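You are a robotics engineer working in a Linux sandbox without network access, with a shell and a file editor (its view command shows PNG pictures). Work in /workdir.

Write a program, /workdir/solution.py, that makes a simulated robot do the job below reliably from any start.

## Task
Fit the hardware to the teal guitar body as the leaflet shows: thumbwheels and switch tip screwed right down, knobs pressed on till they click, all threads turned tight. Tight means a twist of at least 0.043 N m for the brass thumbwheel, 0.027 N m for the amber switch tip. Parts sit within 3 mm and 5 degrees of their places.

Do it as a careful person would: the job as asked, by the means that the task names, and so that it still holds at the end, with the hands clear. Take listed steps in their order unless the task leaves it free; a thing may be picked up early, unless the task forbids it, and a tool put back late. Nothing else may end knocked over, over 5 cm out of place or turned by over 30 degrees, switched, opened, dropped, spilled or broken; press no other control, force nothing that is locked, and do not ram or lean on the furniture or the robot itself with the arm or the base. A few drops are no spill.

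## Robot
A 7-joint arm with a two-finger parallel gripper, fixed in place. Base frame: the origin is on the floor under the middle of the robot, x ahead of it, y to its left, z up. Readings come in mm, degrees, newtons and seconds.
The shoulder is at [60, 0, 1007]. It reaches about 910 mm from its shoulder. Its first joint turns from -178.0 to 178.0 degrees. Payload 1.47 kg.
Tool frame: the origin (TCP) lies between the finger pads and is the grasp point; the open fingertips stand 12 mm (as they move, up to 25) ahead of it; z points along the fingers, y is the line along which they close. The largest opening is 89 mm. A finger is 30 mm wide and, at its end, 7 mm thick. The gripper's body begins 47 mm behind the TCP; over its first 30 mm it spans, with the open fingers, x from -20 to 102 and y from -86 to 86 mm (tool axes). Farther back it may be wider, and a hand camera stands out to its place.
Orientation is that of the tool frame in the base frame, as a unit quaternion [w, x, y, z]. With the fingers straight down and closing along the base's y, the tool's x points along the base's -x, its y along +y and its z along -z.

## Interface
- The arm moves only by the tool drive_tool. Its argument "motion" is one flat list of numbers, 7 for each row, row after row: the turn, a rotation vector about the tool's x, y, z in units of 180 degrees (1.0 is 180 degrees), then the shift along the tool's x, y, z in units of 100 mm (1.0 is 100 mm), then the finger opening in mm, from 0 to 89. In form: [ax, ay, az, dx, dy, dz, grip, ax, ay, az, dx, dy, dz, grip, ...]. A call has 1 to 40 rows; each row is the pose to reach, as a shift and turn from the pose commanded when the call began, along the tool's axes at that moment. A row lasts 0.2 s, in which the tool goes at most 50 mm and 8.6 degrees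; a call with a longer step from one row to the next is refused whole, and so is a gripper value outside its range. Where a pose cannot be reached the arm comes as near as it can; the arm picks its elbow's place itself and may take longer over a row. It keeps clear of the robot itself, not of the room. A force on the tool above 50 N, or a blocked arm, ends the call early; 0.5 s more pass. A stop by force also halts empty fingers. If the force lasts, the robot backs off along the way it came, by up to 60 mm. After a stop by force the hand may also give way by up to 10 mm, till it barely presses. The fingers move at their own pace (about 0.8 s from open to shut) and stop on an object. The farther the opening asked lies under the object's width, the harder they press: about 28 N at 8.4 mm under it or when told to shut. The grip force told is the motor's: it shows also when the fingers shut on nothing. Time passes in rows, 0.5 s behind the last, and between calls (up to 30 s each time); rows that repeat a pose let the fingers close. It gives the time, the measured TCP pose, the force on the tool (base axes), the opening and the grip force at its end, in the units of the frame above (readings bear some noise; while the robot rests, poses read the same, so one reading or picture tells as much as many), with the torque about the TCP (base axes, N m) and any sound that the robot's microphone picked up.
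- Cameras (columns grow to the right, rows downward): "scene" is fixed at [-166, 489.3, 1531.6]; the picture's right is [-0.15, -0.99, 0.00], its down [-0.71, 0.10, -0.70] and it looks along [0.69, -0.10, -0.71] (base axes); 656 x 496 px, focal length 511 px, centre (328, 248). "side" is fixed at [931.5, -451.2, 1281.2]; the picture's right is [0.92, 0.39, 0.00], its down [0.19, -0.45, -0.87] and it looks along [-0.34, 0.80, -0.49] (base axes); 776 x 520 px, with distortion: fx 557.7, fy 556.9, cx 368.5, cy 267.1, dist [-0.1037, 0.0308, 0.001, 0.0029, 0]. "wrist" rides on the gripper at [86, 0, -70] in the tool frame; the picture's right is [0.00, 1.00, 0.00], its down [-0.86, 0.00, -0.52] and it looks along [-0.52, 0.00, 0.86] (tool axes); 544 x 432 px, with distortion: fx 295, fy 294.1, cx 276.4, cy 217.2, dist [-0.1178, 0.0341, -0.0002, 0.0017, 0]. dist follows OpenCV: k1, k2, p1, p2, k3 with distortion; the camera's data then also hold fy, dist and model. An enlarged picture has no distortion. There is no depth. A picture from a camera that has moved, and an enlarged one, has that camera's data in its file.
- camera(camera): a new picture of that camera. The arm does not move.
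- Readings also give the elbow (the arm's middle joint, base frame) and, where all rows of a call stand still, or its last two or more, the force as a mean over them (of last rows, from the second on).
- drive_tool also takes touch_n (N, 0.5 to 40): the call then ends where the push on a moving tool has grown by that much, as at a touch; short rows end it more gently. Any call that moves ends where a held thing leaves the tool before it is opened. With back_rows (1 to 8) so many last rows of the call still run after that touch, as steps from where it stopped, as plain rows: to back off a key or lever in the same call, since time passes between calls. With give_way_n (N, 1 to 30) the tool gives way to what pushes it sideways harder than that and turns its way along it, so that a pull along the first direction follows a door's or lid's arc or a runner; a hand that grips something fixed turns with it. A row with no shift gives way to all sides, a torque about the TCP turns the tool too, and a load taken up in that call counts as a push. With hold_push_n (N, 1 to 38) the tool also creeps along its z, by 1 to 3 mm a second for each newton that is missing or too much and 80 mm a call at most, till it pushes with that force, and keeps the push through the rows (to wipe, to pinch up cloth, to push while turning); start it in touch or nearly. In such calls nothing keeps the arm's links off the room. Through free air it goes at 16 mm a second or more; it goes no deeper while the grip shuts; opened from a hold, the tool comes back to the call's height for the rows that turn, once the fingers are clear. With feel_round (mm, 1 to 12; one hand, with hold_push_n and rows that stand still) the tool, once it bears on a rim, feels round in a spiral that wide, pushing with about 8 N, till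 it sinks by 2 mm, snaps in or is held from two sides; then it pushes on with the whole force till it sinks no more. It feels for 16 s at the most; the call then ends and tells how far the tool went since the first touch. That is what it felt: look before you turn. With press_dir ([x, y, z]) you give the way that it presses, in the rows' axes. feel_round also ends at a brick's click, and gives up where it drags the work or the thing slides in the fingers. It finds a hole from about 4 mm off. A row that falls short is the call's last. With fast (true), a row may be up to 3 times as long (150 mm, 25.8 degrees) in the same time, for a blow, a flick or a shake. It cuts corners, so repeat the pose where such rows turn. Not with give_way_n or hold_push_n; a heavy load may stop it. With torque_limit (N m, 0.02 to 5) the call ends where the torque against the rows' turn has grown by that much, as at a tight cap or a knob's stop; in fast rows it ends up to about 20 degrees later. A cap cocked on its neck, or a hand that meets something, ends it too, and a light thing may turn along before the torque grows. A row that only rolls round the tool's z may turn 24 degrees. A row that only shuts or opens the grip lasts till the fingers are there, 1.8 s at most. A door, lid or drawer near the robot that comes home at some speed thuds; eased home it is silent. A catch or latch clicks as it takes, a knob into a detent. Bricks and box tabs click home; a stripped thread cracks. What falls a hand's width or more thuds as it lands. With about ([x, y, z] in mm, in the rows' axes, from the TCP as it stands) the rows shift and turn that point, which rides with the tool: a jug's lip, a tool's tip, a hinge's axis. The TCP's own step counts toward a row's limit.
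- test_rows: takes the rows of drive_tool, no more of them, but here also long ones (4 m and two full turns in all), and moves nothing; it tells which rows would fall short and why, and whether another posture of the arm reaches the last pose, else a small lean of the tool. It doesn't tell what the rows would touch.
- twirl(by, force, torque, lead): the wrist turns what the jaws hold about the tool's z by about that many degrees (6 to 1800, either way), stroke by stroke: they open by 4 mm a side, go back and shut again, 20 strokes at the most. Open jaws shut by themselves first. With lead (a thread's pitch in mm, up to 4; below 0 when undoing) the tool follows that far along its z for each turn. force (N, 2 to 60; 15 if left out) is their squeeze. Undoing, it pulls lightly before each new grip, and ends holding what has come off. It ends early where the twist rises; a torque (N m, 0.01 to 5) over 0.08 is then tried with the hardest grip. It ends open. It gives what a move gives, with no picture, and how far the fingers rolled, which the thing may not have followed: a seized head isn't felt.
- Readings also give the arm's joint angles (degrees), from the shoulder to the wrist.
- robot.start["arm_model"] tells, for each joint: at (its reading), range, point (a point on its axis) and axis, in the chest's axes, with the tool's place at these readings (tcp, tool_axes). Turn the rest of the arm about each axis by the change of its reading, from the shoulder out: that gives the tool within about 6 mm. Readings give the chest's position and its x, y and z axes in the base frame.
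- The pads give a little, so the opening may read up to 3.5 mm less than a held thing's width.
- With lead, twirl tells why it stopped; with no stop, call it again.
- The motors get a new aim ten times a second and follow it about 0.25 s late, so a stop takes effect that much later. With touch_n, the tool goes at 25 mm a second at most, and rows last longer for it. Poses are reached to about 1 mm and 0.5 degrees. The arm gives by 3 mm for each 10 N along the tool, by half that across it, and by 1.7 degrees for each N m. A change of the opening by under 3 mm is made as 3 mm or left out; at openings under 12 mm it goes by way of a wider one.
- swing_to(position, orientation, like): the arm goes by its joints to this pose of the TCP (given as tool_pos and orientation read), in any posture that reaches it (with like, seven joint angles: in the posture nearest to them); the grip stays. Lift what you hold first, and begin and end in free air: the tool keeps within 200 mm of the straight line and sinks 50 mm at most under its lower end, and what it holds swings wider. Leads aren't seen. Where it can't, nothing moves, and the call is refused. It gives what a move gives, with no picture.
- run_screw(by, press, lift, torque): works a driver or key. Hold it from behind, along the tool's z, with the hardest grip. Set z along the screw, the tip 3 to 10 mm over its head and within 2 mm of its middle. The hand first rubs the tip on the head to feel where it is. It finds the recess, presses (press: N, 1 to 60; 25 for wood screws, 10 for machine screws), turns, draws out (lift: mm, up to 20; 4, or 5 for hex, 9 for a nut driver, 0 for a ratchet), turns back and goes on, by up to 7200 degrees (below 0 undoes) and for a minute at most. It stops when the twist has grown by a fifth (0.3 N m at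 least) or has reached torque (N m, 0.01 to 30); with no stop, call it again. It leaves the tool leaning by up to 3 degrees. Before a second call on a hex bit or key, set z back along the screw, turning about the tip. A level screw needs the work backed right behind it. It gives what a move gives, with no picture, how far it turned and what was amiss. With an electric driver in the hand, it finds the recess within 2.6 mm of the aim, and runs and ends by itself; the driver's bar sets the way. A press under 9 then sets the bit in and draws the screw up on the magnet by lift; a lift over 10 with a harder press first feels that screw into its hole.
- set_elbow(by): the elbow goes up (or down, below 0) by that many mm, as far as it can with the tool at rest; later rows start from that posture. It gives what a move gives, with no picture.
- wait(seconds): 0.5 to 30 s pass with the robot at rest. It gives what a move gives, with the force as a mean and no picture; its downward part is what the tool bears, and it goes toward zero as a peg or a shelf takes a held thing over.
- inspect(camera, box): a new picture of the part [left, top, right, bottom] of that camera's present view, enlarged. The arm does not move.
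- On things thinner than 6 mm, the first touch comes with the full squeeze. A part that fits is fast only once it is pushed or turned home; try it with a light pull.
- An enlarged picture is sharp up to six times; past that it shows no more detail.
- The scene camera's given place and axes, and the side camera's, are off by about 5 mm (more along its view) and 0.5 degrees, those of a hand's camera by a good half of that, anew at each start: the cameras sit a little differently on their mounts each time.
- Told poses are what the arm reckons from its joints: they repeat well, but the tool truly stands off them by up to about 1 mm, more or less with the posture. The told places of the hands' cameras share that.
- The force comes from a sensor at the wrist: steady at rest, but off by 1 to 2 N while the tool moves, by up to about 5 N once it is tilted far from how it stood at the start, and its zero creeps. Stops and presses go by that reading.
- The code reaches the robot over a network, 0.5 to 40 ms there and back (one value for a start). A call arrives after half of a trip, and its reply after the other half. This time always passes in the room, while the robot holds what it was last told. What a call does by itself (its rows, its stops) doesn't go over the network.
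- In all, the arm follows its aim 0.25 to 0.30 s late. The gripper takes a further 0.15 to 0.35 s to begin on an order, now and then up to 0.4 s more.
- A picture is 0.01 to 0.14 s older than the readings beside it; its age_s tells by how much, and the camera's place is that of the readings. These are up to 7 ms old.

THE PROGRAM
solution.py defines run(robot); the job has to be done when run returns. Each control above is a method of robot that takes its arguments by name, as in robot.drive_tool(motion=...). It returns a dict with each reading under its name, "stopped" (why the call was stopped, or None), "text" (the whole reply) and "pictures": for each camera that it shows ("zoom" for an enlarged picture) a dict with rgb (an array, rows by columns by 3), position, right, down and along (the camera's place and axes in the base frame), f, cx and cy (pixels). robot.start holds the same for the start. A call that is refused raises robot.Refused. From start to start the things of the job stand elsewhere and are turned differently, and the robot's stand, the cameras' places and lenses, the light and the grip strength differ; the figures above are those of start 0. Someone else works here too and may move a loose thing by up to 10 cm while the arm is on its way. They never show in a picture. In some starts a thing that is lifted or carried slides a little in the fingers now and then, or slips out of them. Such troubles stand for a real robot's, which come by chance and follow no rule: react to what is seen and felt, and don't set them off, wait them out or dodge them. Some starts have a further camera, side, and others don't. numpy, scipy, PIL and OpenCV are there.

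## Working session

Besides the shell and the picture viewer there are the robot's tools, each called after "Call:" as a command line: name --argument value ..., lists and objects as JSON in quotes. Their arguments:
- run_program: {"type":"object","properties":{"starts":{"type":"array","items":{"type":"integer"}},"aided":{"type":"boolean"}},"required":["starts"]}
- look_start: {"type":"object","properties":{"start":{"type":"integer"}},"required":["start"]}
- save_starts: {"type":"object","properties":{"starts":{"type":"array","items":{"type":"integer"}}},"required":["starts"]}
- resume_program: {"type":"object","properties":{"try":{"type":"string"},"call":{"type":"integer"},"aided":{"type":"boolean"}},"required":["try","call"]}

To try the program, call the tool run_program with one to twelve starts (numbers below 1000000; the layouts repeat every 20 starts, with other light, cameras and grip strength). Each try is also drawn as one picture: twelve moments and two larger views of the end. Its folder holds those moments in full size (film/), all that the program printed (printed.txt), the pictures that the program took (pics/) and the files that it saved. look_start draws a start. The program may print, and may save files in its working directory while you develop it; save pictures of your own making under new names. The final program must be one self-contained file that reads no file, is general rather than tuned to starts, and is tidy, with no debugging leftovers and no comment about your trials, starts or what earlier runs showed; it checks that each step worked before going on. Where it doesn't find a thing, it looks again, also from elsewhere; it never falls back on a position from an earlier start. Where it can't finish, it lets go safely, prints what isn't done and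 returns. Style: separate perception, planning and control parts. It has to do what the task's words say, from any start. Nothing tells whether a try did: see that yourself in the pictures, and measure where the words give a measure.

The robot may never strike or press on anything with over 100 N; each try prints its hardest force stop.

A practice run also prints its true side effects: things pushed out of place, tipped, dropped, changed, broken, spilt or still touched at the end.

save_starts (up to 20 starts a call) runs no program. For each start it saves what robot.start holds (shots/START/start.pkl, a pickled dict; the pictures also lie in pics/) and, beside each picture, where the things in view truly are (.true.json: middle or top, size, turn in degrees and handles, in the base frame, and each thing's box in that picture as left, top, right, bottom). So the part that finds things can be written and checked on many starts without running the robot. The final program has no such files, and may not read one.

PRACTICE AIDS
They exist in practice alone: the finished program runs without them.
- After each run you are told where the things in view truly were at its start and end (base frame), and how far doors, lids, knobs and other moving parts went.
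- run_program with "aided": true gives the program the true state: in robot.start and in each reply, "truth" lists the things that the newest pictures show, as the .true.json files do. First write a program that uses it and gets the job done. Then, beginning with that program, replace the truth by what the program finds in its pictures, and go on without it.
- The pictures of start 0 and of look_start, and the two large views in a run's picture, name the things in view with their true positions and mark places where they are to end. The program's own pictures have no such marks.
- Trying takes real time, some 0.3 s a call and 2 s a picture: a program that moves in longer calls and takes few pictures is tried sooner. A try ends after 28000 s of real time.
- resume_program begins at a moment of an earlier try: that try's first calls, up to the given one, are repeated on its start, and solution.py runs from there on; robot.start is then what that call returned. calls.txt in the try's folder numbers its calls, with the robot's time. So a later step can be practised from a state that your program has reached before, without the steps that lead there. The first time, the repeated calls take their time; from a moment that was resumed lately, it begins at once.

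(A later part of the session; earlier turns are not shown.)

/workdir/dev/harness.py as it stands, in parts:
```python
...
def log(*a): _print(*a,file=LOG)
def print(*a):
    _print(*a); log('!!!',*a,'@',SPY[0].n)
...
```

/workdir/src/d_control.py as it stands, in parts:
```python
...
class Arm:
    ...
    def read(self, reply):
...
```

Call:
run_program --starts '[93,91,97,22,26,28]' --aided true

```text
start 93: the program ran to its end; ended at 993 s after 541 calls; force stops 0; side effects: none; picture: runs/046_start93/film.png
truly, at the start (base frame, mm): teal guitar body middle [414.0, -6.0, 773.0], turned -91.0 degrees; black bridge pickup middle [506.0, -275.0, 761.0], turned -83.0 degrees; cream pickup ring middle [370.0, -310.0, 752.0], turned -90.0 degrees; gold neck pickup middle [474.0, -354.0, 761.0], turned -157.0 degrees; cream pickup ring middle [339.0, -413.0, 752.0], turned -6.0 degrees; six-saddle bridge middle [489.0, 317.0, 755.0], turned -2.0 degrees; black tailpiece middle [535.0, 315.0, 754.0], turned -2.0 degrees; white control plate middle [343.0, 322.0, 757.0], turned -92.0 degrees; brass thumbwheel middle [446.0, 359.0, 757.0], turned -92.0 degrees; black dome knob middle [386.0, 375.0, 757.0], turned 77.0 degrees; brass thumbwheel middle [443.0, 279.0, 757.0], turned -92.0 degrees; black dome knob middle [397.0, 320.0, 757.0], turned -92.0 degrees; amber switch tip middle [411.0, 248.0, 754.0], turned 157.0 degrees; hardware board middle [433.0, 319.0, 750.0], turned -92.0 degrees
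truly, at the end (base frame, mm): teal guitar body middle [412.0, -7.0, 773.0], turned -90.0 degrees; black bridge pickup middle [412.0, 7.0, 783.0], turned -91.0 degrees; cream pickup ring middle [412.0, 7.0, 786.0], turned -90.0 degrees; gold neck pickup middle [413.0, -78.0, 783.0], turned -90.0 degrees; cream pickup ring middle [412.0, -78.0, 786.0], turned 89.0 degrees; six-saddle bridge middle [412.0, 59.0, 798.0], turned -90.0 degrees; black tailpiece middle [414.0, 109.0, 791.0], turned -90.0 degrees; white control plate middle [308.0, 88.0, 784.0], turned -91.0 degrees; brass thumbwheel middle [450.0, 59.0, 789.0], turned -123.0 degrees; black dome knob middle [308.0, 88.0, 795.0], turned 47.0 degrees; brass thumbwheel middle [376.0, 59.0, 789.0], turned -116.0 degrees; black dome knob middle [308.0, 138.0, 795.0], turned -38.0 degrees; amber switch tip middle [308.0, 38.0, 799.0], turned 26.0 degrees; hardware board middle [432.0, 320.0, 750.0], turned -92.0 degrees; pickup board middle [430.0, -350.0, 744.0], turned -90.0 degrees; guitar hardware leaflet middle [810.0, -43.0, 873.0], turned -75.0 degrees
Trying again: the part slipped out of the fingers.
All the hardware is fitted.

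start 91: the program ran to its end; ended at 812 s after 477 calls; force stops 0; side effects: none; picture: runs/046_start91/film.png
truly, at the start (base frame, mm): teal guitar body middle [464.0, 361.0, 773.0], turned -41.0 degrees; black bridge pickup middle [701.0, 172.0, 761.0], turned 10.0 degrees; cream pickup ring middle [619.0, 93.0, 752.0], turned 27.0 degrees; gold neck pickup middle [800.0, 129.0, 761.0], turned 20.0 degrees; cream pickup ring middle [743.0, 61.0, 752.0], turned -135.0 degrees; six-saddle bridge middle [267.0, 633.0, 755.0], turned 39.0 degrees; black tailpiece middle [303.0, 662.0, 754.0], turned 39.0 degrees; white control plate middle [153.0, 542.0, 757.0], turned -51.0 degrees; brass thumbwheel middle [208.0, 637.0, 757.0], turned -51.0 degrees; black dome knob middle [161.0, 619.0, 757.0], turned -51.0 degrees; brass thumbwheel middle [258.0, 575.0, 757.0], turned -51.0 degrees; black dome knob middle [195.0, 576.0, 757.0], turned -51.0 degrees; amber switch tip middle [230.0, 533.0, 757.0], turned -51.0 degrees
truly, at the end (base frame, mm): teal guitar body middle [464.0, 360.0, 773.0], turned -41.0 degrees; black bridge pickup middle [453.0, 369.0, 783.0], turned -41.0 degrees; cream pickup ring middle [517.0, 313.0, 786.0], turned 138.0 degrees; gold neck pickup middle [517.0, 313.0, 783.0], turned -41.0 degrees; cream pickup ring middle [452.0, 369.0, 786.0], turned -41.0 degrees; six-saddle bridge middle [414.0, 403.0, 798.0], turned -41.0 degrees; black tailpiece middle [376.0, 436.0, 791.0], turned -40.0 degrees; white control plate middle [325.0, 341.0, 784.0], turned -41.0 degrees; brass thumbwheel middle [390.0, 375.0, 789.0], turned -76.0 degrees; black dome knob middle [286.0, 374.0, 795.0], turned -62.0 degrees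; brass thumbwheel middle [438.0, 431.0, 789.0], turned -77.0 degrees; black dome knob middle [324.0, 342.0, 795.0], turned -75.0 degrees; amber switch tip middle [362.0, 309.0, 799.0], turned -74.0 degrees; hardware board middle [223.0, 598.0, 750.0], turned -51.0 degrees; guitar hardware leaflet middle [759.0, 586.0, 873.0], turned -46.0 degrees; pickup board middle [693.0, 127.0, 744.0], turned -45.0 degrees
FALSE SEATED pickup ring
All the hardware is fitted.

start 97: the program ran to its end; ended at 2623 s after 1505 calls; force stops 1, the hardest at 50 N; side effects: none; picture: runs/046_start97/film.png
truly, at the start (base frame, mm): teal guitar body middle [413.0, 243.0, 773.0], turned -46.0 degrees; black bridge pickup middle [646.0, 60.0, 761.0], turned -58.0 degrees; cream pickup ring middle [553.0, -16.0, 752.0], turned 148.0 degrees; gold neck pickup middle [723.0, 20.0, 761.0], turned 44.0 degrees; cream pickup ring middle [658.0, -46.0, 752.0], turned -45.0 degrees; six-saddle bridge middle [230.0, 528.0, 755.0], turned 45.0 degrees; black tailpiece middle [313.0, 499.0, 754.0], turned 144.0 degrees; white control plate middle [127.0, 424.0, 757.0], turned -45.0 degrees; brass thumbwheel middle [171.0, 525.0, 757.0], turned -45.0 degrees; black dome knob middle [101.0, 534.0, 750.0], turned -131.0 degrees; brass thumbwheel middle [228.0, 468.0, 757.0], turned -45.0 degrees; black dome knob middle [165.0, 462.0, 757.0], turned -45.0 degrees; amber switch tip middle [204.0, 424.0, 757.0], turned -45.0 degrees; guitar hardware leaflet middle [675.0, 439.0, 873.0], turned -41.0 degrees
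truly, at the end (base frame, mm): teal guitar body middle [389.0, 241.0, 773.0], turned -41.0 degrees; black bridge pickup middle [378.0, 249.0, 783.0], turned -41.0 degrees; cream pickup ring middle [442.0, 193.0, 786.0], turned 139.0 degrees; gold neck pickup middle [443.0, 193.0, 783.0], turned 139.0 degrees; cream pickup ring middle [379.0, 249.0, 786.0], turned -41.0 degrees; six-saddle bridge middle [338.0, 283.0, 798.0], turned -41.0 degrees; black tailpiece middle [301.0, 316.0, 791.0], turned 139.0 degrees; white control plate middle [249.0, 222.0, 784.0], turned 139.0 degrees; brass thumbwheel middle [363.0, 312.0, 789.0], turned -56.0 degrees; black dome knob middle [211.0, 255.0, 795.0], turned 22.0 degrees; brass thumbwheel middle [315.0, 256.0, 789.0], turned -84.0 degrees; black dome knob middle [249.0, 222.0, 795.0], turned -70.0 degrees; amber switch tip middle [287.0, 190.0, 799.0], turned -84.0 degrees; hardware board middle [191.0, 488.0, 750.0], turned -45.0 degrees; guitar hardware leaflet middle [675.0, 439.0, 873.0], turned -41.0 degrees
Trying again: the part slipped out of the fingers.
Trying again: the pickup ring did not go onto its place.
Trying again: the pickup ring did not go onto its place.
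Trying again: the pickup ring did not go onto its place.
Trying again: the part slipped out of the fingers.
Trying again: the bridge did not go onto its place.
Trying again: the bridge did not go onto its place.
Trying again: the bridge did not go onto its place.
Trying again: the bridge did not go onto its place.
Trying again: the bridge did not go onto its place.
Trying again: the knob does not sit in its place.
Trying again: the knob did not go onto its place.
Trying again: the arm did not get where it was sent.
All the hardware is fitted.

start 22: the program ran to its end; ended at 832 s after 480 calls; force stops 1, the hardest at 50 N; side effects: none; picture: runs/046_start22/film.png
truly, at the start (base frame, mm): teal guitar body middle [343.0, 389.0, 773.0], turned -42.0 degrees; black bridge pickup middle [557.0, 230.0, 761.0], turned -51.0 degrees; cream pickup ring middle [506.0, 144.0, 752.0], turned -42.0 degrees; gold neck pickup middle [716.0, 179.0, 758.0], turned -32.0 degrees; cream pickup ring middle [602.0, 112.0, 752.0], turned 35.0 degrees; six-saddle bridge middle [160.0, 669.0, 755.0], turned 45.0 degrees; black tailpiece middle [192.0, 701.0, 754.0], turned 45.0 degrees; white control plate middle [56.0, 566.0, 757.0], turned -45.0 degrees; brass thumbwheel middle [100.0, 666.0, 757.0], turned -45.0 degrees; black dome knob middle [56.0, 643.0, 757.0], turned -45.0 degrees; brass thumbwheel middle [157.0, 610.0, 757.0], turned -45.0 degrees; black dome knob middle [95.0, 604.0, 757.0], turned -45.0 degrees; amber switch tip middle [142.0, 557.0, 754.0], turned 94.0 degrees; hardware board middle [120.0, 629.0, 750.0], turned -45.0 degrees
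truly, at the end (base frame, mm): teal guitar body middle [343.0, 387.0, 773.0], turned -42.0 degrees; black bridge pickup middle [333.0, 396.0, 783.0], turned -42.0 degrees; cream pickup ring middle [396.0, 340.0, 786.0], turned -42.0 degrees; gold neck pickup middle [396.0, 340.0, 783.0], turned -42.0 degrees; cream pickup ring middle [334.0, 396.0, 786.0], turned 138.0 degrees; six-saddle bridge middle [295.0, 432.0, 798.0], turned -42.0 degrees; black tailpiece middle [257.0, 465.0, 791.0], turned -42.0 degrees; white control plate middle [203.0, 373.0, 784.0], turned -42.0 degrees; brass thumbwheel middle [319.0, 459.0, 789.0], turned -88.0 degrees; black dome knob middle [166.0, 406.0, 795.0], turned -57.0 degrees; brass thumbwheel middle [270.0, 404.0, 789.0], turned -49.0 degrees; black dome knob middle [203.0, 372.0, 795.0], turned -73.0 degrees; amber switch tip middle [240.0, 339.0, 799.0], turned 21.0 degrees; hardware board middle [119.0, 629.0, 750.0], turned -45.0 degrees; pickup board middle [576.0, 162.0, 744.0], turned -42.0 degrees; guitar hardware leaflet middle [639.0, 648.0, 873.0], turned -41.0 degrees
All the hardware is fitted.

start 26: the program ran to its end; ended at 900 s after 524 calls; force stops 0; side effects: none; picture: runs/046_start26/film.png
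truly, at the start (base frame, mm): teal guitar body middle [528.0, 284.0, 773.0], turned -44.0 degrees; black bridge pickup middle [758.0, 135.0, 761.0], turned -135.0 degrees; cream pickup ring middle [695.0, 50.0, 752.0], turned -47.0 degrees; gold neck pickup middle [837.0, 74.0, 761.0], turned -47.0 degrees; cream pickup ring middle [750.0, -8.0, 752.0], turned -47.0 degrees; six-saddle bridge middle [327.0, 555.0, 755.0], turned 51.0 degrees; black tailpiece middle [400.0, 505.0, 752.0], turned 132.0 degrees; white control plate middle [236.0, 441.0, 757.0], turned -39.0 degrees; brass thumbwheel middle [268.0, 545.0, 757.0], turned -39.0 degrees; black dome knob middle [227.0, 517.0, 757.0], turned -39.0 degrees; brass thumbwheel middle [331.0, 495.0, 757.0], turned -39.0 degrees; black dome knob middle [270.0, 483.0, 757.0], turned -39.0 degrees; amber switch tip middle [336.0, 445.0, 754.0], turned -125.0 degrees
truly, at the end (base frame, mm): teal guitar body middle [528.0, 283.0, 773.0], turned -44.0 degrees; black bridge pickup middle [518.0, 294.0, 783.0], turned -44.0 degrees; cream pickup ring middle [578.0, 234.0, 786.0], turned -44.0 degrees; gold neck pickup middle [579.0, 234.0, 783.0], turned -44.0 degrees; cream pickup ring middle [517.0, 294.0, 786.0], turned -44.0 degrees; six-saddle bridge middle [480.0, 329.0, 798.0], turned -44.0 degrees; black tailpiece middle [444.0, 364.0, 791.0], turned 136.0 degrees; white control plate middle [387.0, 273.0, 784.0], turned 136.0 degrees; brass thumbwheel middle [506.0, 355.0, 789.0], turned -66.0 degrees; black dome knob middle [351.0, 307.0, 795.0], turned -23.0 degrees; brass thumbwheel middle [454.0, 302.0, 789.0], turned -112.0 degrees; black dome knob middle [387.0, 273.0, 795.0], turned -53.0 degrees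; amber switch tip middle [423.0, 238.0, 799.0], turned 73.0 degrees; hardware board middle [292.0, 511.0, 750.0], turned -39.0 degrees; pickup board middle [765.0, 63.0, 744.0], turned -47.0 degrees; guitar hardware leaflet middle [816.0, 524.0, 873.0], turned -50.0 degrees
Trying again: the knob is no longer where it was.
All the hardware is fitted.

start 28: the program ran to its end; ended at 851 s after 484 calls; force stops 0; side effects: none; picture: runs/046_start28/film.png
truly, at the start (base frame, mm): teal guitar body middle [453.0, 211.0, 773.0], turned -45.0 degrees; black bridge pickup middle [707.0, 80.0, 761.0], turned 44.0 degrees; cream pickup ring middle [618.0, -23.0, 752.0], turned -48.0 degrees; gold neck pickup middle [766.0, -34.0, 761.0], turned -90.0 degrees; cream pickup ring middle [664.0, -102.0, 752.0], turned 118.0 degrees; six-saddle bridge middle [250.0, 485.0, 755.0], turned 44.0 degrees; black tailpiece middle [283.0, 517.0, 754.0], turned 44.0 degrees; white control plate middle [146.0, 383.0, 757.0], turned -46.0 degrees; brass thumbwheel middle [191.0, 483.0, 757.0], turned -46.0 degrees; black dome knob middle [131.0, 471.0, 757.0], turned -52.0 degrees; brass thumbwheel middle [247.0, 426.0, 757.0], turned -46.0 degrees; black dome knob middle [184.0, 421.0, 757.0], turned -46.0 degrees; amber switch tip middle [238.0, 369.0, 754.0], turned 36.0 degrees; hardware board middle [210.0, 446.0, 750.0], turned -46.0 degrees
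truly, at the end (base frame, mm): teal guitar body middle [453.0, 210.0, 773.0], turned -45.0 degrees; black bridge pickup middle [443.0, 220.0, 783.0], turned 135.0 degrees; cream pickup ring middle [444.0, 220.0, 786.0], turned -45.0 degrees; gold neck pickup middle [504.0, 160.0, 783.0], turned -45.0 degrees; cream pickup ring middle [504.0, 160.0, 786.0], turned 135.0 degrees; six-saddle bridge middle [406.0, 257.0, 798.0], turned -45.0 degrees; black tailpiece middle [370.0, 292.0, 791.0], turned -45.0 degrees; white control plate middle [313.0, 202.0, 784.0], turned 135.0 degrees; brass thumbwheel middle [380.0, 230.0, 789.0], turned -81.0 degrees; black dome knob middle [277.0, 238.0, 795.0], turned -82.0 degrees; brass thumbwheel middle [432.0, 283.0, 789.0], turned -67.0 degrees; black dome knob middle [312.0, 202.0, 795.0], turned -75.0 degrees; amber switch tip middle [347.0, 167.0, 799.0], turned 69.0 degrees; hardware board middle [211.0, 445.0, 750.0], turned -46.0 degrees; pickup board middle [689.0, -12.0, 744.0], turned -48.0 degrees; guitar hardware leaflet middle [755.0, 457.0, 873.0], turned -42.0 degrees
Trying again: the fingers met something beside the bridge.
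All the hardware is fitted.
```

```bash
cd /workdir; for d in runs/046_*; do echo == $d; grep -A4 '^EMPTY' $d/log.txt | grep -v '^   \[' | grep 'EMPTY\|^check' | paste - - | awk '{print}' | sed 's/  */ /g' | cut -c1-120 | grep -i 'ring\|0\.[4-9][0-9]*$' ; done; grep -n -B8 'FALSE SEATED' runs/046_start91/log.txt | cut -c1-200
```

```text
== runs/046_start22
EMPTY pickup ring (0, 0)	EMPTY pickup ring (85, 0)
== runs/046_start26
EMPTY pickup ring (0, 0)	EMPTY pickup ring (85, 0)
== runs/046_start28
EMPTY pickup ring (0, 0)	EMPTY pickup ring (85, 0)
== runs/046_start91
EMPTY pickup ring (0, 0)	EMPTY pickup ring (85, 0)
== runs/046_start93
EMPTY pickup ring (0, 0)	EMPTY pickup ring (85, 0)
== runs/046_start97
EMPTY pickup ring (0, 0)	EMPTY pickup ring (85, 0)
479-track [ 0.09 -0.06 -0.03 -0.   -0.   -0.01] 0.8180361002137257
480-check [-0.98 -0.63  0.7  -0.22 -0.15 -0.22] 1.0
481-EMPTY pickup ring (85, 0)
482-   [T] 215 body 464,360,773 y-41 t0 | pickup 453,369,783 y-41 t0 | ring 619,93,752 y27 t0 | pickup 518,314,783 y-41 t0 | ring 452,370,786 y-41 t0 | bridge 267,633,755 y39 t0 | tailpi 303,662,754 y
483-   [215] drive 6r g89.0 t411.5 p[499.3,298.6,859.2] F[-0.7,0.1,-0.4] T0.03 w88.9/0.2 q[38,10,-4,132,3,18,-2] 
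484-   [T] 216 body 464,360,773 y-41 t0 | pickup 453,369,783 y-41 t0 | ring 619,93,752 y27 t0 | pickup 518,314,783 y-41 t0 | ring 452,370,786 y-41 t0 | bridge 267,633,755 y39 t0 | tailpi 303,662,754 y
485-track [-0.15  0.22 -0.02 -0.    0.    0.02] 0.7919198484863764
486-check [-0.24 -0.01  0.49  1.03 -0.16 -0.16] 0.4601867888044684
487:!!! FALSE SEATED pickup ring @ 216
```

```bash
cd /workdir && grep -n 'force' runs/046_start22/log.txt runs/046_start97/log.txt runs/041_start91/log.txt | cut -c1-260; grep -n '^!!!\|^STATE' runs/046_start97/log.txt
```

```text
runs/046_start22/log.txt:349:   [160] drive 8r g32.0 hold_push_n=8 give_way_n=1 t313.2 p[332.5,395.3,806.8] F[-0.7,0.1,-1.4] T0.0 w37.8/16.6 q[46,16,9,126,-4,38,10] ['stops so far: 1, the hardest at 50 N', 'stopped in row 7: the force on the tool passed its li
runs/046_start97/log.txt:3089:   [1380] drive 13r g13.8 t2293.4 p[398.6,280.9,853.5] F[0.1,0.4,1.8] T-0.02 w19.1/16.5 q[47,4,-8,132,1,44,40] ['stops so far: 1, the hardest at 50 N', 'stopped in row 9: the force on the tool passed its limit at 50 N (the reading
39:STATE 0 call 20 cpu 44
162:STATE 1 call 75 cpu 47
291:STATE 2 call 133 cpu 49
361:STATE 3 call 163 cpu 51
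425:STATE 4 call 190 cpu 54
452:!!! Trying again: the part slipped out of the fingers. @ 201
470:STATE 5 call 207 cpu 56
547:!!! Trying again: the pickup ring did not go onto its place. @ 241
641:!!! Trying again: the pickup ring did not go onto its place. @ 283
733:!!! Trying again: the pickup ring did not go onto its place. @ 325
833:!!! Trying again: the part slipped out of the fingers. @ 375
982:STATE 6 call 435 cpu 96
1177:!!! Trying again: the bridge did not go onto its place. @ 527
1429:!!! Trying again: the bridge did not go onto its place. @ 643
1683:!!! Trying again: the bridge did not go onto its place. @ 760
1995:!!! Trying again: the bridge did not go onto its place. @ 903
2275:!!! Trying again: the bridge did not go onto its place. @ 1034
2438:STATE 7 call 1111 cpu 159
2494:STATE 8 call 1134 cpu 161
2552:STATE 9 call 1158 cpu 163
2687:STATE 10 call 1220 cpu 166
2792:STATE 11 call 1267 cpu 169
2903:!!! Trying again: the knob does not sit in its place. @ 1317
3006:!!! Trying again: the knob did not go onto its place. @ 1343
3090:!!! Trying again: the arm did not get where it was sent. @ 1380
3259:STATE 4 call 1458 cpu 290
3466:!!! All the hardware is fitted. @ 1505grep: runs/041_start91/log.txt: No such file or directory
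```

```bash
cd /workdir && dev/L 046_start97 190 440 200 -q | grep -v '^seek\|^lays\|^track' | cut -c1-190 | head -150
```

```text
examine ring(297.8,-80.5,-30.1 t0 s0.85) ring(296.7,-80.9,-30.3 t0 s0.84)
plan w47 f2.0 c1.5 o59/59 p-0/-0 r-60/-8 at [552.14 -16.55 773.07]
measured ring(297.1,-80.3,-30.0 t0 s0.92)
plan w47 f1.5 c1.5 o59/59 p-0/-0 r-60/-8 at [552.92 -16.4 772.94]
  T 199 ring 555,-16,759 y149 t0
  T 200 ring 554,-16,768 y149 t0
  T 201 ring 445,197,796 y142 t18
[201] drive 13r g41.0 t376.8 p[408.4,232.0,835.2] F[-0.2,-0.1,0.0] T0.0 w36.3/0.1 ['stopped in row 11: the held thing left the tool']
!!! Trying again: the part slipped out of the fingers. @ 201

===== pickup ring (0, 0)
check [-0.42 0.05 -3.53 -0.03 0.11 -0.45] 0.45
EMPTY pickup ring (85, 0)
check [-0.76 -0.87 3.13 -0.78 -0.89 0.02] 0.38
STATE 5 call 207 cpu 56
===== pickup ring (85, 0)
examine ring(392.2,-28.0,-29.9 t0 s0.74) ring(391.1,-28.5,-30.3 t0 s0.93)
plan w47 f2.0 c1.5 o59/59 p0/-0 r-49/-19 at [656.4 -47.03 772.97]
measured ring(391.6,-27.8,-29.8 t0 s0.94)
plan w47 f1.5 c1.4 o59/59 p-0/-0 r-49/-19 at [657.27 -46.93 772.98]
  T 216 ring 658,-47,759 y-45 t0
  T 217 ring 658,-47,767 y-45 t0
  T 218 ring 438,205,793 y156 t19 | ring 455,184,817 y-45 t0
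held [ 0.61 0.47 -0.16 -0.11 -0.07 0.26] 0.97 [ 0.62 0.45 -0.19 -0.12 -0.12 0.28] 0.97
seat [-0.08 0.07 -0.02 0. -0. -0.01] 0.58
  T 221 ring 438,207,800 y155 t1 | ring 461,189,808 y-46 t0
[221] drive 6r g41.0 touch_n=5 t407.3 p[459.6,188.2,829.4] F[0.1,-0.3,0.4] T-0.01 w46.9/17.0 ['stopped in row 5: touch']
  T 222 ring 461,189,816 y-46 t0
  T 223 ring 461,189,825 y-46 t0
  T 224 ring 454,183,819 y-46 t0
held [-0.13 -0.12 -0.04 -0.11 -0.04 -0.01] 0.94 [-0.13 -0.12 -0.05 -0.11 -0.06 -0.01] 0.94
seat [-0.02 0.12 -0.01 0. 0. 0. ] 0.64
[227] drive 6r g41.0 touch_n=5 t413.4 p[460.5,188.8,829.8] F[0.0,-0.2,0.0] T0.0 w46.9/16.7 ['stopped in row 5: touch']
held [ 0.2 -0.33 -0.25 -0.02 0. 0.13] 0.95 [ 0.2 -0.36 -0.3 -0.04 -0.01 0.14] 0.95
seat [-0.09 0.24 -0.02 0. -0. -0.12] 0.65
  T 233 ring 438,206,795 y155 t15 | ring 463,191,809 y-46 t0
[233] drive 6r g41.0 touch_n=5 t419.6 p[462.3,190.2,830.0] F[0.0,-0.1,0.3] T0.0 w46.9/16.2 ['stopped in row 5: touch']
  T 234 ring 463,191,816 y-46 t0
  T 235 ring 463,191,824 y-46 t0
held [-0.01 0.19 0.33 -0.05 -0.04 0.01] 0.97 [-0.02 0.23 0.38 -0.01 -0.06 0.01] 0.97
seat [ 0.09 0.07 -0.01 0. 0. -0.18] 0.59
  T 239 ring 439,209,799 y154 t2
[239] drive 6r g41.0 touch_n=5 t425.7 p[458.9,188.9,829.7] F[0.0,-0.4,0.2] T-0.01 w46.9/16.4 ['stopped in row 5: touch']
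  T 240 ring 438,207,793 y153 t19
  T 241 ring 459,190,825 y-46 t0
!!! Trying again: the pickup ring did not go onto its place. @ 241

===== pickup ring (85, 0)
  T 242 ring 377,416,799 y-46 t0
  T 244 ring 377,416,786 y-46 t0
[244] drive 12r g41.0 touch_n=5 t434.6 p[375.4,414.8,807.5] F[-0.2,-0.2,0.2] T0.0 w46.9/16.2 ['stopped in row 10: touch']
[246] drive 5r g41.0 touch_n=5 t436.7 p[375.9,415.3,807.6] F[0.0,-0.1,0.4] T0.01 w46.9/16.6 ['stopped in row 3: touch']
examine ring(-134.4,94.9,4.5 t0 s1.00) ring(-133.9,95.3,3.7 t0 s1.00)
plan w47 f1.5 c1.4 o59/59 p-0/-0 r8/-19 at [377.06 414.89 806.41]
measured ring(-134.3,94.8,4.3 t0 s0.99)
plan w47 f1.0 c1.4 o59/59 p-0/-0 r8/-19 at [376.51 414.79 806.45]
  T 258 ring 377,415,793 y-46 t0
  T 259 ring 377,416,801 y-46 t0
held [-0.17 0.41 -0.11 -0.18 -0.13 0.09] 0.94 [-0.17 0.39 -0.13 -0.19 -0.22 0.1 ] 0.94
seat [ 0.17 0.05 -0.01 0. 0. -0.25] 0.62
  T 263 ring 438,209,796 y153 t11
[263] drive 6r g41.0 touch_n=5 t461.7 p[458.8,188.3,829.0] F[0.1,-0.5,1.0] T0.0 w46.9/17.0 ['stopped in row 5: touch']
held [ 0.26 -0.18 -0.53 0.04 -0.07 0.03] 0.93 [ 0.27 -0.24 -0.62 -0. -0.13 0.03] 0.93
seat [ 0.06 0.03 -0.01 0. 0. -0.22] 0.60
[269] drive 6r g41.0 touch_n=5 t467.6 p[458.7,189.1,829.3] F[0.0,-0.2,0.9] T0.0 w46.9/16.3 ['stopped in row 4: touch']
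  T 270 ring 459,190,816 y-46 t0
held [-0.14 0.02 0.18 -0.17 0.01 0.01] 0.96 [-0.14 0.04 0.21 -0.15 0.01 0.01] 0.96
seat [ 0.05 -0. -0.01 0. 0. -0.18] 0.57
  T 275 ring 439,211,798 y152 t5
[275] drive 6r g41.0 touch_n=5 t473.7 p[460.1,189.4,829.3] F[-0.1,-0.4,0.1] T0.0 w46.9/17.0 ['stopped in row 5: touch']
  T 276 ring 437,209,793 y151 t19
held [ 0.23 0.22 0.08 0.04 -0.05 0.01] 0.91 [ 0.23 0.23 0.09 0.05 -0.08 0.01] 0.91
seat [ 0.09 0.06 -0.01 0. 0. -0.28] 0.64
  T 281 ring 437,210,797 y151 t9
[281] drive 6r g41.0 touch_n=5 t479.9 p[462.1,190.5,829.0] F[0.1,0.0,0.5] T0.01 w46.9/16.8 ['stopped in row 5: touch']
!!! Trying again: the pickup ring did not go onto its place. @ 283

===== pickup ring (85, 0)
  T 284 ring 435,369,798 y-46 t0
  T 286 ring 437,370,786 y-46 t0
[286] drive 12r g41.0 touch_n=5 t488.7 p[435.7,369.0,806.6] F[0.3,-0.1,0.0] T0.0 w46.9/16.7 ['stopped in row 10: touch']
[288] drive 5r g41.0 touch_n=5 t490.9 p[435.8,368.6,806.7] F[-0.1,-0.4,0.5] T0.01 w46.9/16.3 ['stopped in row 3: touch']
examine ring(-60.3,104.9,4.2 t0 s1.00) ring(-60.3,104.4,3.6 t0 s0.99)
plan w47 f1.5 c1.5 o59/59 p-0/-0 r0/-19 at [435.14 368.7 806.3 ]
measured ring(-60.4,104.6,4.2 t0 s0.99)
plan w47 f1.0 c1.4 o59/59 p-0/-0 r0/-19 at [435.25 368.94 806.38]
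  T 300 ring 436,369,793 y-46 t0
  T 301 ring 436,370,802 y-46 t0
held [ 0.57 -0.11 0.14 -0.17 -0.15 -0.08] 0.93 [ 0.57 -0.1 0.16 -0.16 -0.25 -0.08] 0.94
seat [ 0.17 -0.02 -0.01 0. 0. -0.29] 0.58
  T 305 ring 437,210,794 y151 t17
[305] drive 6r g41.0 touch_n=5 t515.9 p[459.2,189.1,829.0] F[-0.1,-0.5,0.9] T0.0 w46.9/16.3 ['stopped in row 5: touch']
held [-0.28 0.21 -0.38 0.15 -0.02 0.03] 0.93 [-0.28 0.17 -0.44 0.12 -0.04 0.04] 0.93
seat [ 0.08 0.07 -0.01 0. 0. -0.21] 0.54
  T 311 ring 459,190,809 y-46 t0
[311] drive 6r g41.0 touch_n=5 t521.9 p[458.5,188.8,829.1] F[-0.5,-0.5,1.0] T0.0 w46.9/16.6 ['stopped in row 4: touch']
held [ 0.15 0.04 0.09 -0.18 -0.02 -0.03] 0.97 [ 0.15 0.05 0.11 -0.17 -0.03 -0.03] 0.97
  T 317 ring 371,306,852 y-46 t10
guitar [402.69 252.54 782.08 -0. -0. -45.23] 0.56
held [-0.21 -0.33 0.03 -0.04 -0.05 -0.02] 0.93 [-0.21 -0.33 0.03 -0.04 -0.09 -0.02] 0.93
seat [ 0.04 -0.17 -0.01 0. -0. -0.36] 0.56
  T 323 ring 439,212,800 y150 t1
[323] drive 6r g41.0 touch_n=5 t532.6 p[460.5,188.8,828.6] F[0.3,0.1,0.1] T0.0 w46.9/16.3 ['stopped in row 5: touch']
  T 324 ring 437,209,793 y148 t19
!!! Trying again: the pickup ring did not go onto its place. @ 325

===== pickup ring (85, 0)
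  T 328 ring 379,417,786 y-46 t0
[328] drive 12r g41.0 touch_n=5 t541.6 p[378.0,415.7,806.1] F[0.0,0.1,0.4] T0.0 w46.9/16.4 ['stopped in row 10: touch']
[330] drive 5r g41.0 touch_n=5 t543.8 p[377.9,415.6,806.5] F[0.0,-0.2,0.0] T0.01 w46.9/16.8 ['stopped in row 3: touch']
examine ring(-133.5,96.8,4.1 t0 s1.00) ring(-132.7,97.0,3.9 t0 s0.99)
plan w47 f1.5 c1.4 o59/59 p-0/-0 r8/-19 at [378.48 415.26 806.83]
measured ring(-133.1,96.9,4.2 t0 s0.99)
plan w47 f1.0 c1.4 o59/59 p-0/-0 r8/-19 at [378.15 415.53 806.63]
  T 341 ring 380,415,786 y-45 t0
  T 342 ring 379,415,793 y-45 t0
  T 343 ring 380,415,802 y-45 t0
held [ 1.93 0.01 -0.06 -0.27 -0.09 0.44] 0.96 [ 1.94 0.01 -0.07 -0.27 -0.18 0.47] 0.96
guitar [402.6 252.62 782. -0. -0. -45.25] 0.54
  T 351 ring 371,305,962 y-45 t10
  T 352 ring 388,240,1041 y-53 t28
overview (array([402.35, 250.31, 782.27, 0. , 0. , -45.79]), 0.68)
  T 355 ring 370,302,847 y-46 t10
guitar [402.73 252.64 781.99 -0. 0. -45.24] 0.53
  T 358 ring 454,183,814 y-45 t1
held [ 0.85 0.52 0.02 -0.02 -0.08 -0.06] 0.52 [ 0.07 -1.12 -3.94 0.21 -0.41 -0.04] 0.97
  T 361 ring 370,305,847 y-45 t10
guitar [402.78 252.7 782.05 -0. 0. -45.23] 0.54
  T 365 ring 370,304,957 y-45 t10
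  T 366 ring 388,240,1037 y-53 t28
overview (array([402.8 , 250.24, 782.19, 0. , 0. , -45.79]), 0.66)
guitar [402.7 252.74 782.15 -0. 0. -45.23] 0.53
held [-0.11 -0.08 0.04 -0.12 -0.11 0.06] 0.95 [-0.11 -0.07 0.05 -0.12 -0.17 0.06] 0.95
  T 375 ring 394,281,798 y-47 t6
[375] drive 7r g41.0 t592.5 p[367.5,302.4,871.2] F[-0.4,-0.5,-0.1] T0.0 w40.5/0.0 ['stopped in row 6: the held thing left the tool']
!!! Trying again: the part slipped out of the fingers. @ 375

===== pickup ring (85, 0)
round [367.5 302.4 761.15] bridg(-315.6,70.0,-27.0 t0 s0.73) tailp(-237.3,108.4,-27.4 t0 s0.86) knob(-315.1,-21.8,-24.3 t0 s0.96) tip(-260.2,-21.6,-24.4 t0 s0.79) plate(-314.8,-75.6,-24.5 t0
[380] set_e by=300 t615.7 p[355.1,218.9,897.8] F[0.2,-0.4,0.1] T0.03 w88.9/0.0 ['out of reach, approached as far as the arm can: row 1']
examine ring(55.4,-6.7,11.2 t17 s0.86) ring(55.6,-6.8,10.6 t19 s0.97)
plan STAGED w10 f1.5 c4.6 o22/22 p-4/15 r-116/-91 at [454.79 245.87 817.9 ]
measured ring(55.5,-6.0,10.7 t19 s0.98)
plan STAGED w10 f0.5 c4.4 o22/22 p-4/15 r-116/-90 at [454.02 246.98 816.86]
  T 389 ring 437,210,800 y148 t19
  T 390 ring 437,210,810 y148 t19
  T 391 ring 435,370,799 y135 t2 | ring 397,282,807 y-45 t22
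  T 393 ring 436,371,786 y135 t1 | ring 404,288,819 y-47 t48
[393] drive 12r g4.2 touch_n=5 t640.1 p[466.2,397.4,812.5] F[-0.2,-0.1,0.5] T0.0 w10.3/18.1 ['stopped in row 10: touch']
  T 394 ring 434,370,786 y135 t1 | ring 407,290,822 y-45 t55
```

```bash
cd /workdir && cat > /tmp/q2.py <<'EOF'
import glob,re,collections,numpy as np
T=collections.defaultdict(list);E=collections.defaultdict(list)
for d in sorted(glob.glob('/workdir/runs/03[1-9]_*')+glob.glob('/workdir/runs/04*_*')):
    try: L=open(d+'/log.txt').read().split('\n')
    except: continue
    name=None; empty=False; rev=False;n=0
    for l in L:
        m=re.match(r'   \[(\d+)\]',l)
        if m: n=int(m.group(1))
        if l.startswith('EMPTY'): name=l[6:l.index('(')-1]; empty=True
        if l.startswith('STATE'): empty=False
        if l.startswith('====='): name=l[6:l.index('(')-1]; empty=False
        if l.startswith('REVIEW'): name='review'
        if l.startswith('check'):
            v=[float(x) for x in l[l.index('[')+1:l.index(']')].split()]; s=float(l.split()[-1])
            (E if empty else T)[name].append((s,v[2],d.split('/')[-1],n))
for k in T:
    a=sorted(T[k]); print('TRUE?',k,len(a),'median',round(a[len(a)//2][0],2),[(round(s,2),round(z,1),d,n) for s,z,d,n in a if s<0.72][-14:])
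    print('    z range',sorted(round(z,1) for s,z,d,n in a if s>0.6)[:4],sorted(round(z,1) for s,z,d,n in a if s>0.6)[-4:])
for k in E:
    a=sorted(E[k],reverse=True); print('EMPTY',k,[(round(s,2),round(z,1)) for s,z,d,n in a][:8])
EOF
python3 /tmp/q2.py
```

```text
TRUE? thumbwheel 136 median 0.96 []
    z range [-1.5, -1.4, -1.4, -1.4] [0.3, 0.3, 0.3, 0.4]
TRUE? black pickup 34 median 0.88 []
    z range [-2.1, -1.9, -1.9, -1.9] [-0.8, -0.8, -0.8, -0.8]
TRUE? gold pickup 37 median 0.84 [(0.24, 0.9, '036_start81', 168), (0.29, -2.6, '033_start72', 332), (0.33, -3.7, '035_start69', 361), (0.7, -2.4, '046_start91', 184), (0.71, -2.7, '036_start80', 184)]
    z range [-2.7, -2.4, -2.3, -2.2] [-1.0, -1.0, -1.0, -0.9]
TRUE? pickup ring 84 median 0.99 [(0.3, 3.1, '035_start69', 428), (0.31, 0.6, '043_start93', 126), (0.32, 5.6, '043_start93', 65), (0.33, 3.7, '043_start93', 240), (0.45, -3.5, '046_start97', 204), (0.48, -4.5, '043_start93', 184), (0.48, -2.0, '043_start93', 178), (0.59, -3.9, '043_start93', 269)]
    z range [-0.5, -0.5, 0.4, 0.5] [1.2, 1.3, 1.3, 1.4]
TRUE? bridge 34 median 0.78 [(0.06, -0.4, '033_start72', 548), (0.06, -0.9, '033_start72', 555), (0.7, 0.7, '031_start68', 236)]
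    z range [-0.8, -0.6, -0.6, -0.4] [1.4, 1.7, 1.7, 2.2]
TRUE? tailpiece 34 median 0.95 [(0.03, 5.0, '032_start73', 37), (0.08, 1.0, '032_start73', 19)]
    z range [-1.8, -1.4, -1.3, -1.2] [-0.2, -0.1, -0.1, 0.1]
TRUE? control plate 29 median 0.98 []
    z range [-1.0, -1.0, -1.0, -0.9] [-0.2, -0.2, -0.2, -0.2]
TRUE? switch tip 106 median 0.91 [(0.11, 0.8, '037_start105', 71), (0.11, 6.2, '040_start113', 68), (0.12, 2.7, '037_start100', 58), (0.12, 8.6, '037_start104', 32), (0.18, -4.8, '040_start113', 33), (0.19, -2.9, '040_start109', 32), (0.19, -2.4, '037_start101', 33), (0.2, -1.3, '040_start108', 66), (0.22, -2.2, '040_start111', 71), (0.22, 2.1, '037_start103', 50), (0.29, 11.6, '037_start100', 75), (0.35, 13.9, '037_start106', 63), (0.36, -1.5, '037_start105', 49), (0.38, -4.4, '040_start113', 50)]
    z range [-0.8, -0.8, -0.7, -0.6] [0.7, 1.6, 1.6, 2.0]
TRUE? knob 243 median 0.89 [(0.09, -3.2, '037_start101', 165), (0.09, 3.9, '037_start104', 135), (0.1, 6.1, '037_start104', 206), (0.11, 5.9, '046_start97', 1316), (0.12, 0.5, '037_start102', 361), (0.12, 6.9, '037_start104', 301), (0.14, 4.7, '037_start104', 152), (0.14, 5.7, '037_start105', 233), (0.16, 4.9, '037_start101', 183), (0.17, -1.1, '038_start102', 73), (0.21, 5.3, '037_start104', 191), (0.22, 10.2, '037_start105', 171), (0.23, 10.3, '037_start105', 154), (0.28, 7.3, '037_start102', 355)]
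    z range [-1.9, -1.8, -1.7, -1.7] [1.7, 1.9, 1.9, 2.5]
TRUE? review 184 median 0.95 [(0.33, -3.8, '046_start97', 1457), (0.39, -4.0, '046_start97', 1453), (0.66, 0.7, '036_start74', 413), (0.68, 0.3, '036_start81', 456), (0.71, 1.0, '031_start69', 438), (0.71, 1.0, '036_start79', 453)]
    z range [-1.9, -1.8, -1.5, -1.5] [1.5, 1.5, 1.5, 1.6]
TRUE? None 4 median 0.53 [(0.04, 6.2, '039_start104', 3), (0.31, 2.1, '042_start93', 3), (0.53, -3.3, '045_start93', 3), (0.53, -3.1, '044_start93', 3)]
    z range [] []
EMPTY thumbwheel [(0.15, 17.8), (0.12, 16.4), (0.11, 17.1), (0.1, 2.7), (0.1, 7.0), (0.07, 13.0), (0.06, 15.1), (0.05, 16.0)]
EMPTY black pickup [(0.37, -5.6), (0.36, -5.1), (0.36, -4.8), (0.35, -4.7), (0.34, -4.5), (0.32, -3.6)]
EMPTY gold pickup [(0.4, -7.5), (0.37, -7.7), (0.34, -5.2), (0.34, -4.2), (0.33, -5.2), (0.31, -5.0)]
EMPTY pickup ring [(0.46, 0.5), (0.42, 0.9), (0.41, 2.1), (0.39, -3.8), (0.38, 3.1), (0.37, -3.5), (0.37, -0.8), (0.35, 2.3)]
EMPTY bridge [(0.2, -3.7), (0.13, -3.4), (0.1, -2.5), (0.06, 2.6), (0.04, -2.6), (0.03, -2.9), (0.03, -2.4)]
EMPTY tailpiece [(0.13, 5.0), (0.1, 0.4), (0.08, 1.5), (0.08, 1.7), (0.08, 1.2), (0.05, -0.2), (0.04, 0.1)]
EMPTY control plate [(0.16, -0.7), (0.15, -0.8), (0.14, -1.4), (0.13, -1.9), (0.13, 0.1), (0.11, 0.3)]
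EMPTY switch tip [(0.31, -2.5), (0.25, -2.4), (0.24, -1.3), (0.22, -7.1), (0.22, -1.0), (0.17, -1.3)]
EMPTY knob [(0.2, -8.0), (0.19, -8.2), (0.18, -8.4), (0.17, -4.1), (0.17, -4.1), (0.14, 4.5), (0.14, -3.9), (0.14, 3.8)]
```

```bash
cd /workdir && dev/L 046_start97 435 660 200 -q | grep -v '^seek\|^lays\|^track' | cut -c1-170 | head -90
```

```text
examine bridg(-316.6,68.2,-27.0 t0 s0.73) bridg(-316.6,69.2,-27.0 t0 s0.67)
plan w14 f1.5 c1.1 o26/26 p0/-0 r-63/-1 at [230.83 526.74 774.63]
measured bridg(-316.9,69.9,-26.9 t0 s0.74)
plan w14 f1.5 c1.1 o26/26 p0/-0 r-63/-1 at [231.15 527.52 774.69]
  T 442 napkin 509,880,758 y0 t0
  T 444 bridge 232,528,762 y45 t0
  T 445 bridge 232,529,772 y45 t0
  T 446 bridge 357,281,821 y-46 t0
held [ 0.75 -0.2 -0.09 0.13 -0.03 -0.11] 0.84 [ 0.76 -1.3 -1. -0.1 0.02 -0.24] 0.78
  T 449 bridge 369,305,853 y-46 t10
guitar [402.84 252.04 781.81 -0. -0. -45.56] 0.49
  T 453 bridge 370,304,963 y-46 t10
  T 454 bridge 387,240,1042 y-53 t28
overview (array([402.4 , 250.38, 782.36, 0. , 0. , -45.78]), 0.68)
  T 457 bridge 370,303,853 y-46 t10
guitar [403.06 252.18 781.63 -0. -0. -45.55] 0.45
  T 460 bridge 359,282,821 y-46 t0
held [-0.03 -0.06 -0.04 -0. -0.02 -0.05] 0.82 [ 0.01 -0.94 -0.66 -0.05 -0.03 -0.07] 0.83
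seat [ 0.04 -0.07 0.01 -0. 0. -0.06] 0.90
  T 463 bridge 367,290,816 y-46 t0
  T 468 ring 391,280,798 y-52 t8 | bridge 368,290,808 y-46 t1
[468] drive 11r g8.0 touch_n=5 t742.5 p[368.1,290.9,827.0] F[-0.9,-0.4,1.3] T0.0 w14.1/17.4 ['stopped in row 7: touch']
[470] drive 7r g8.0 touch_n=5 t744.6 p[367.8,291.0,827.0] F[0.0,-0.3,0.5] T0.0 w14.1/17.8 ['stopped in row 3: touch']
left 9.80 slack 1.1
[474] drive 6r g8.0 touch_n=5 t750.1 p[367.6,290.5,826.8] F[-0.8,0.1,0.5] T0.0 w14.1/18.3 ['stopped in row 3: touch']
  T 475 bridge 366,289,808 y-46 t2
[476] drive 7r g8.0 touch_n=5 t752.4 p[367.0,289.9,826.7] F[-0.1,0.0,0.5] T0.01 w14.1/18.1 ['stopped in row 4: touch']
left after push 9.50
  T 478 body 412,241,773 y-46 t0 | pickup 403,251,783 y-45 t0 | ring 461,191,786 y134 t0 | ring 393,276,799 y-51 t9 | bridge 366,287,807 y-46 t1 | thumbw 393,314,789 y-74
[478] drive 3r g8.0 hold_push_n=8 feel_round=4 t770.5 p[365.9,287.9,824.5] F[5.6,7.2,3.4] T-0.06 w14.1/18.2 ['the tool went since the first touch: [-1.1, -2.6, -2.1]']
  T 479 pickup 461,190,783 y134 t0
[480] drive 6r g8.0 touch_n=5 t772.7 p[365.7,287.1,824.2] F[0.8,0.9,0.8] T-0.01 w14.1/17.8 ['stopped in row 3: touch']
[482] drive 5r g8.0 touch_n=5 t774.8 p[365.5,287.2,824.3] F[-0.1,0.0,1.0] T0.0 w14.1/18.2 ['stopped in row 3: touch']
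left after feel 7.10
[486] drive 5r g8.0 touch_n=5 t780.0 p[365.2,287.4,824.6] F[0.3,2.1,0.5] T0.03 w14.1/18.1 ['stopped in row 2: touch']
[488] drive 5r g8.0 touch_n=5 t782.2 p[365.1,287.3,824.5] F[0.6,2.8,0.4] T-0.01 w14.1/18.2 ['stopped in row 3: touch']
left after push 7.50
  T 490 ring 393,275,798 y-51 t7 | bridge 365,286,813 y-46 t2
  T 491 bridge 364,286,822 y-46 t2
  T 492 bridge 356,280,823 y-46 t1
held [-0.03 -2.09 0.18 -1.02 -0.02 -0.14] 0.81 [-0.12 -0.45 1.89 0.22 -0.05 -0.04] 0.82
seat [-0.02 -0.11 0.01 -0. 0. -0.07] 0.92
  T 495 bridge 365,286,817 y-45 t1
  T 496 bridge 366,288,817 y-45 t1
  T 498 bridge 366,288,813 y-45 t1
[498] drive 11r g8.0 touch_n=5 t793.1 p[366.7,288.4,830.8] F[-0.5,-0.8,-0.1] T0.0 w14.1/18.1 ['stopped in row 5: touch']
[500] drive 9r g8.0 touch_n=5 t795.2 p[366.8,288.3,830.6] F[-0.8,-0.6,0.2] T0.0 w14.1/17.7 ['stopped in row 3: touch']
left 13.93 slack 1.1
  T 502 bridge 364,288,807 y-46 t1
[502] drive 3r g8.0 hold_push_n=8 feel_round=4 t799.9 p[364.5,287.8,824.4] F[-0.6,-1.4,1.5] T0.02 w14.1/17.9 ['the tool went since the first touch: [-2.8, -0.9, -6.4]', '
[504] drive 6r g8.0 touch_n=5 t802.2 p[364.7,287.9,824.5] F[-0.4,-0.6,0.7] T0.01 w14.1/17.9 ['stopped in row 3: touch']
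[506] drive 5r g8.0 touch_n=5 t804.3 p[364.7,288.0,824.5] F[-0.7,-0.4,1.0] T0.01 w14.1/17.3 ['stopped in row 3: touch']
left after feel 7.43
[510] drive 5r g8.0 touch_n=5 t809.5 p[364.6,287.5,824.5] F[-0.4,1.1,1.3] T0.01 w14.1/18.0 ['stopped in row 2: touch']
[512] drive 5r g8.0 touch_n=5 t811.6 p[364.4,287.3,824.2] F[0.2,0.8,0.5] T0.0 w14.1/18.1 ['stopped in row 3: touch']
left after push 7.63
  T 514 body 408,238,773 y-45 t0 | pickup 398,248,783 y-45 t0 | ring 458,188,786 y135 t0 | pickup 458,188,783 y135 t0 | ring 391,271,797 y-50 t14 | bridge 361,284,805 y-4
[514] drive 3r g8.0 hold_push_n=8 feel_round=4 t829.7 p[361.6,284.5,822.1] F[1.5,-0.9,6.0] T-0.01 w14.1/17.7 ['the tool went since the first touch: [-2.8, -2.8, -1.8]']
  T 516 ring 391,271,797 y-50 t17
[516] drive 5r g8.0 touch_n=5 t831.9 p[361.4,284.9,821.9] F[1.8,0.7,0.7] T-0.02 w14.1/18.0 ['stopped in row 3: touch']
[518] drive 4r g8.0 touch_n=5 t834.0 p[361.3,285.0,821.9] F[0.7,0.4,0.9] T0.0 w14.1/18.6 ['stopped in row 3: touch']
left after feel 4.93
  T 520 bridge 360,285,812 y-45 t5
  T 521 bridge 360,284,821 y-45 t5
  T 522 bridge 357,279,824 y-45 t4
held [ 0.27 1.55 0.03 0.01 -0.02 0.25] 0.68 [ 0.12 1.87 2.93 -3.01 -0.03 0.11] 0.79
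  T 525 bridge 363,298,855 y-45 t6
guitar [398.28 246.72 781.69 -0. 0. -44.69] 0.59
!!! Trying again: the bridge did not go onto its place. @ 527

===== bridge (-52, 0)
  T 528 bridge 368,410,803 y-45 t0
  T 530 bridge 368,410,791 y-45 t0
[530] drive 12r g8.0 touch_n=5 t847.3 p[367.4,409.2,807.9] F[-0.2,-0.1,1.0] T-0.01 w14.1/18.0 ['stopped in row 10: touch']
[532] drive 6r g8.0 touch_n=5 t849.6 p[367.3,409.2,807.9] F[-0.1,-0.3,0.7] T0.0 w14.1/17.4 ['stopped in row 4: touch']
  T 534 bridge 368,410,789 y-44 t0
examine bridg(-136.3,93.8,9.7 t0 s1.00) bridg(-135.8,94.5,7.1 t0 s0.82)
plan w14 f1.5 c1.0 o26/26 p0/-0 r7/-2 at [368.17 409.42 808.14]
measured bridg(-136.1,93.7,7.4 t0 s0.83)
plan w14 f1.5 c0.9 o26/26 p-0/-0 r7/-2 at [367.45 409.07 808.4 ]
  T 544 bridge 367,411,796 y-44 t0
  T 545 bridge 367,411,805 y-44 t0
  T 546 bridge 353,276,822 y-44 t0
held [-1.73 -0.24 0.09 -0.28 -0.03 0.07] 0.85 [-1.73 -0.06 0.57 0.38 -0.11 0.12] 0.83
seat [-0.07 0.1 0.01 -0. 0. -0.07] 0.84
  T 549 bridge 361,284,816 y-44 t0
  T 553 ring 390,271,798 y-51 t9 | bridge 362,284,808 y-44 t1
[553] drive 11r g8.0 touch_n=5 t883.2 p[360.2,282.6,827.1] F[-0.3,0.4,0.5] T-0.01 w14.1/18.1 ['stopped in row 7: touch']
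[555] drive 7r g8.0 touch_n=5 t885.4 p[360.3,282.6,826.8] F[-0.3,0.2,0.6] T-0.01 w14.1/18.1 ['stopped in row 3: touch']
left 9.59 slack 1.1
```

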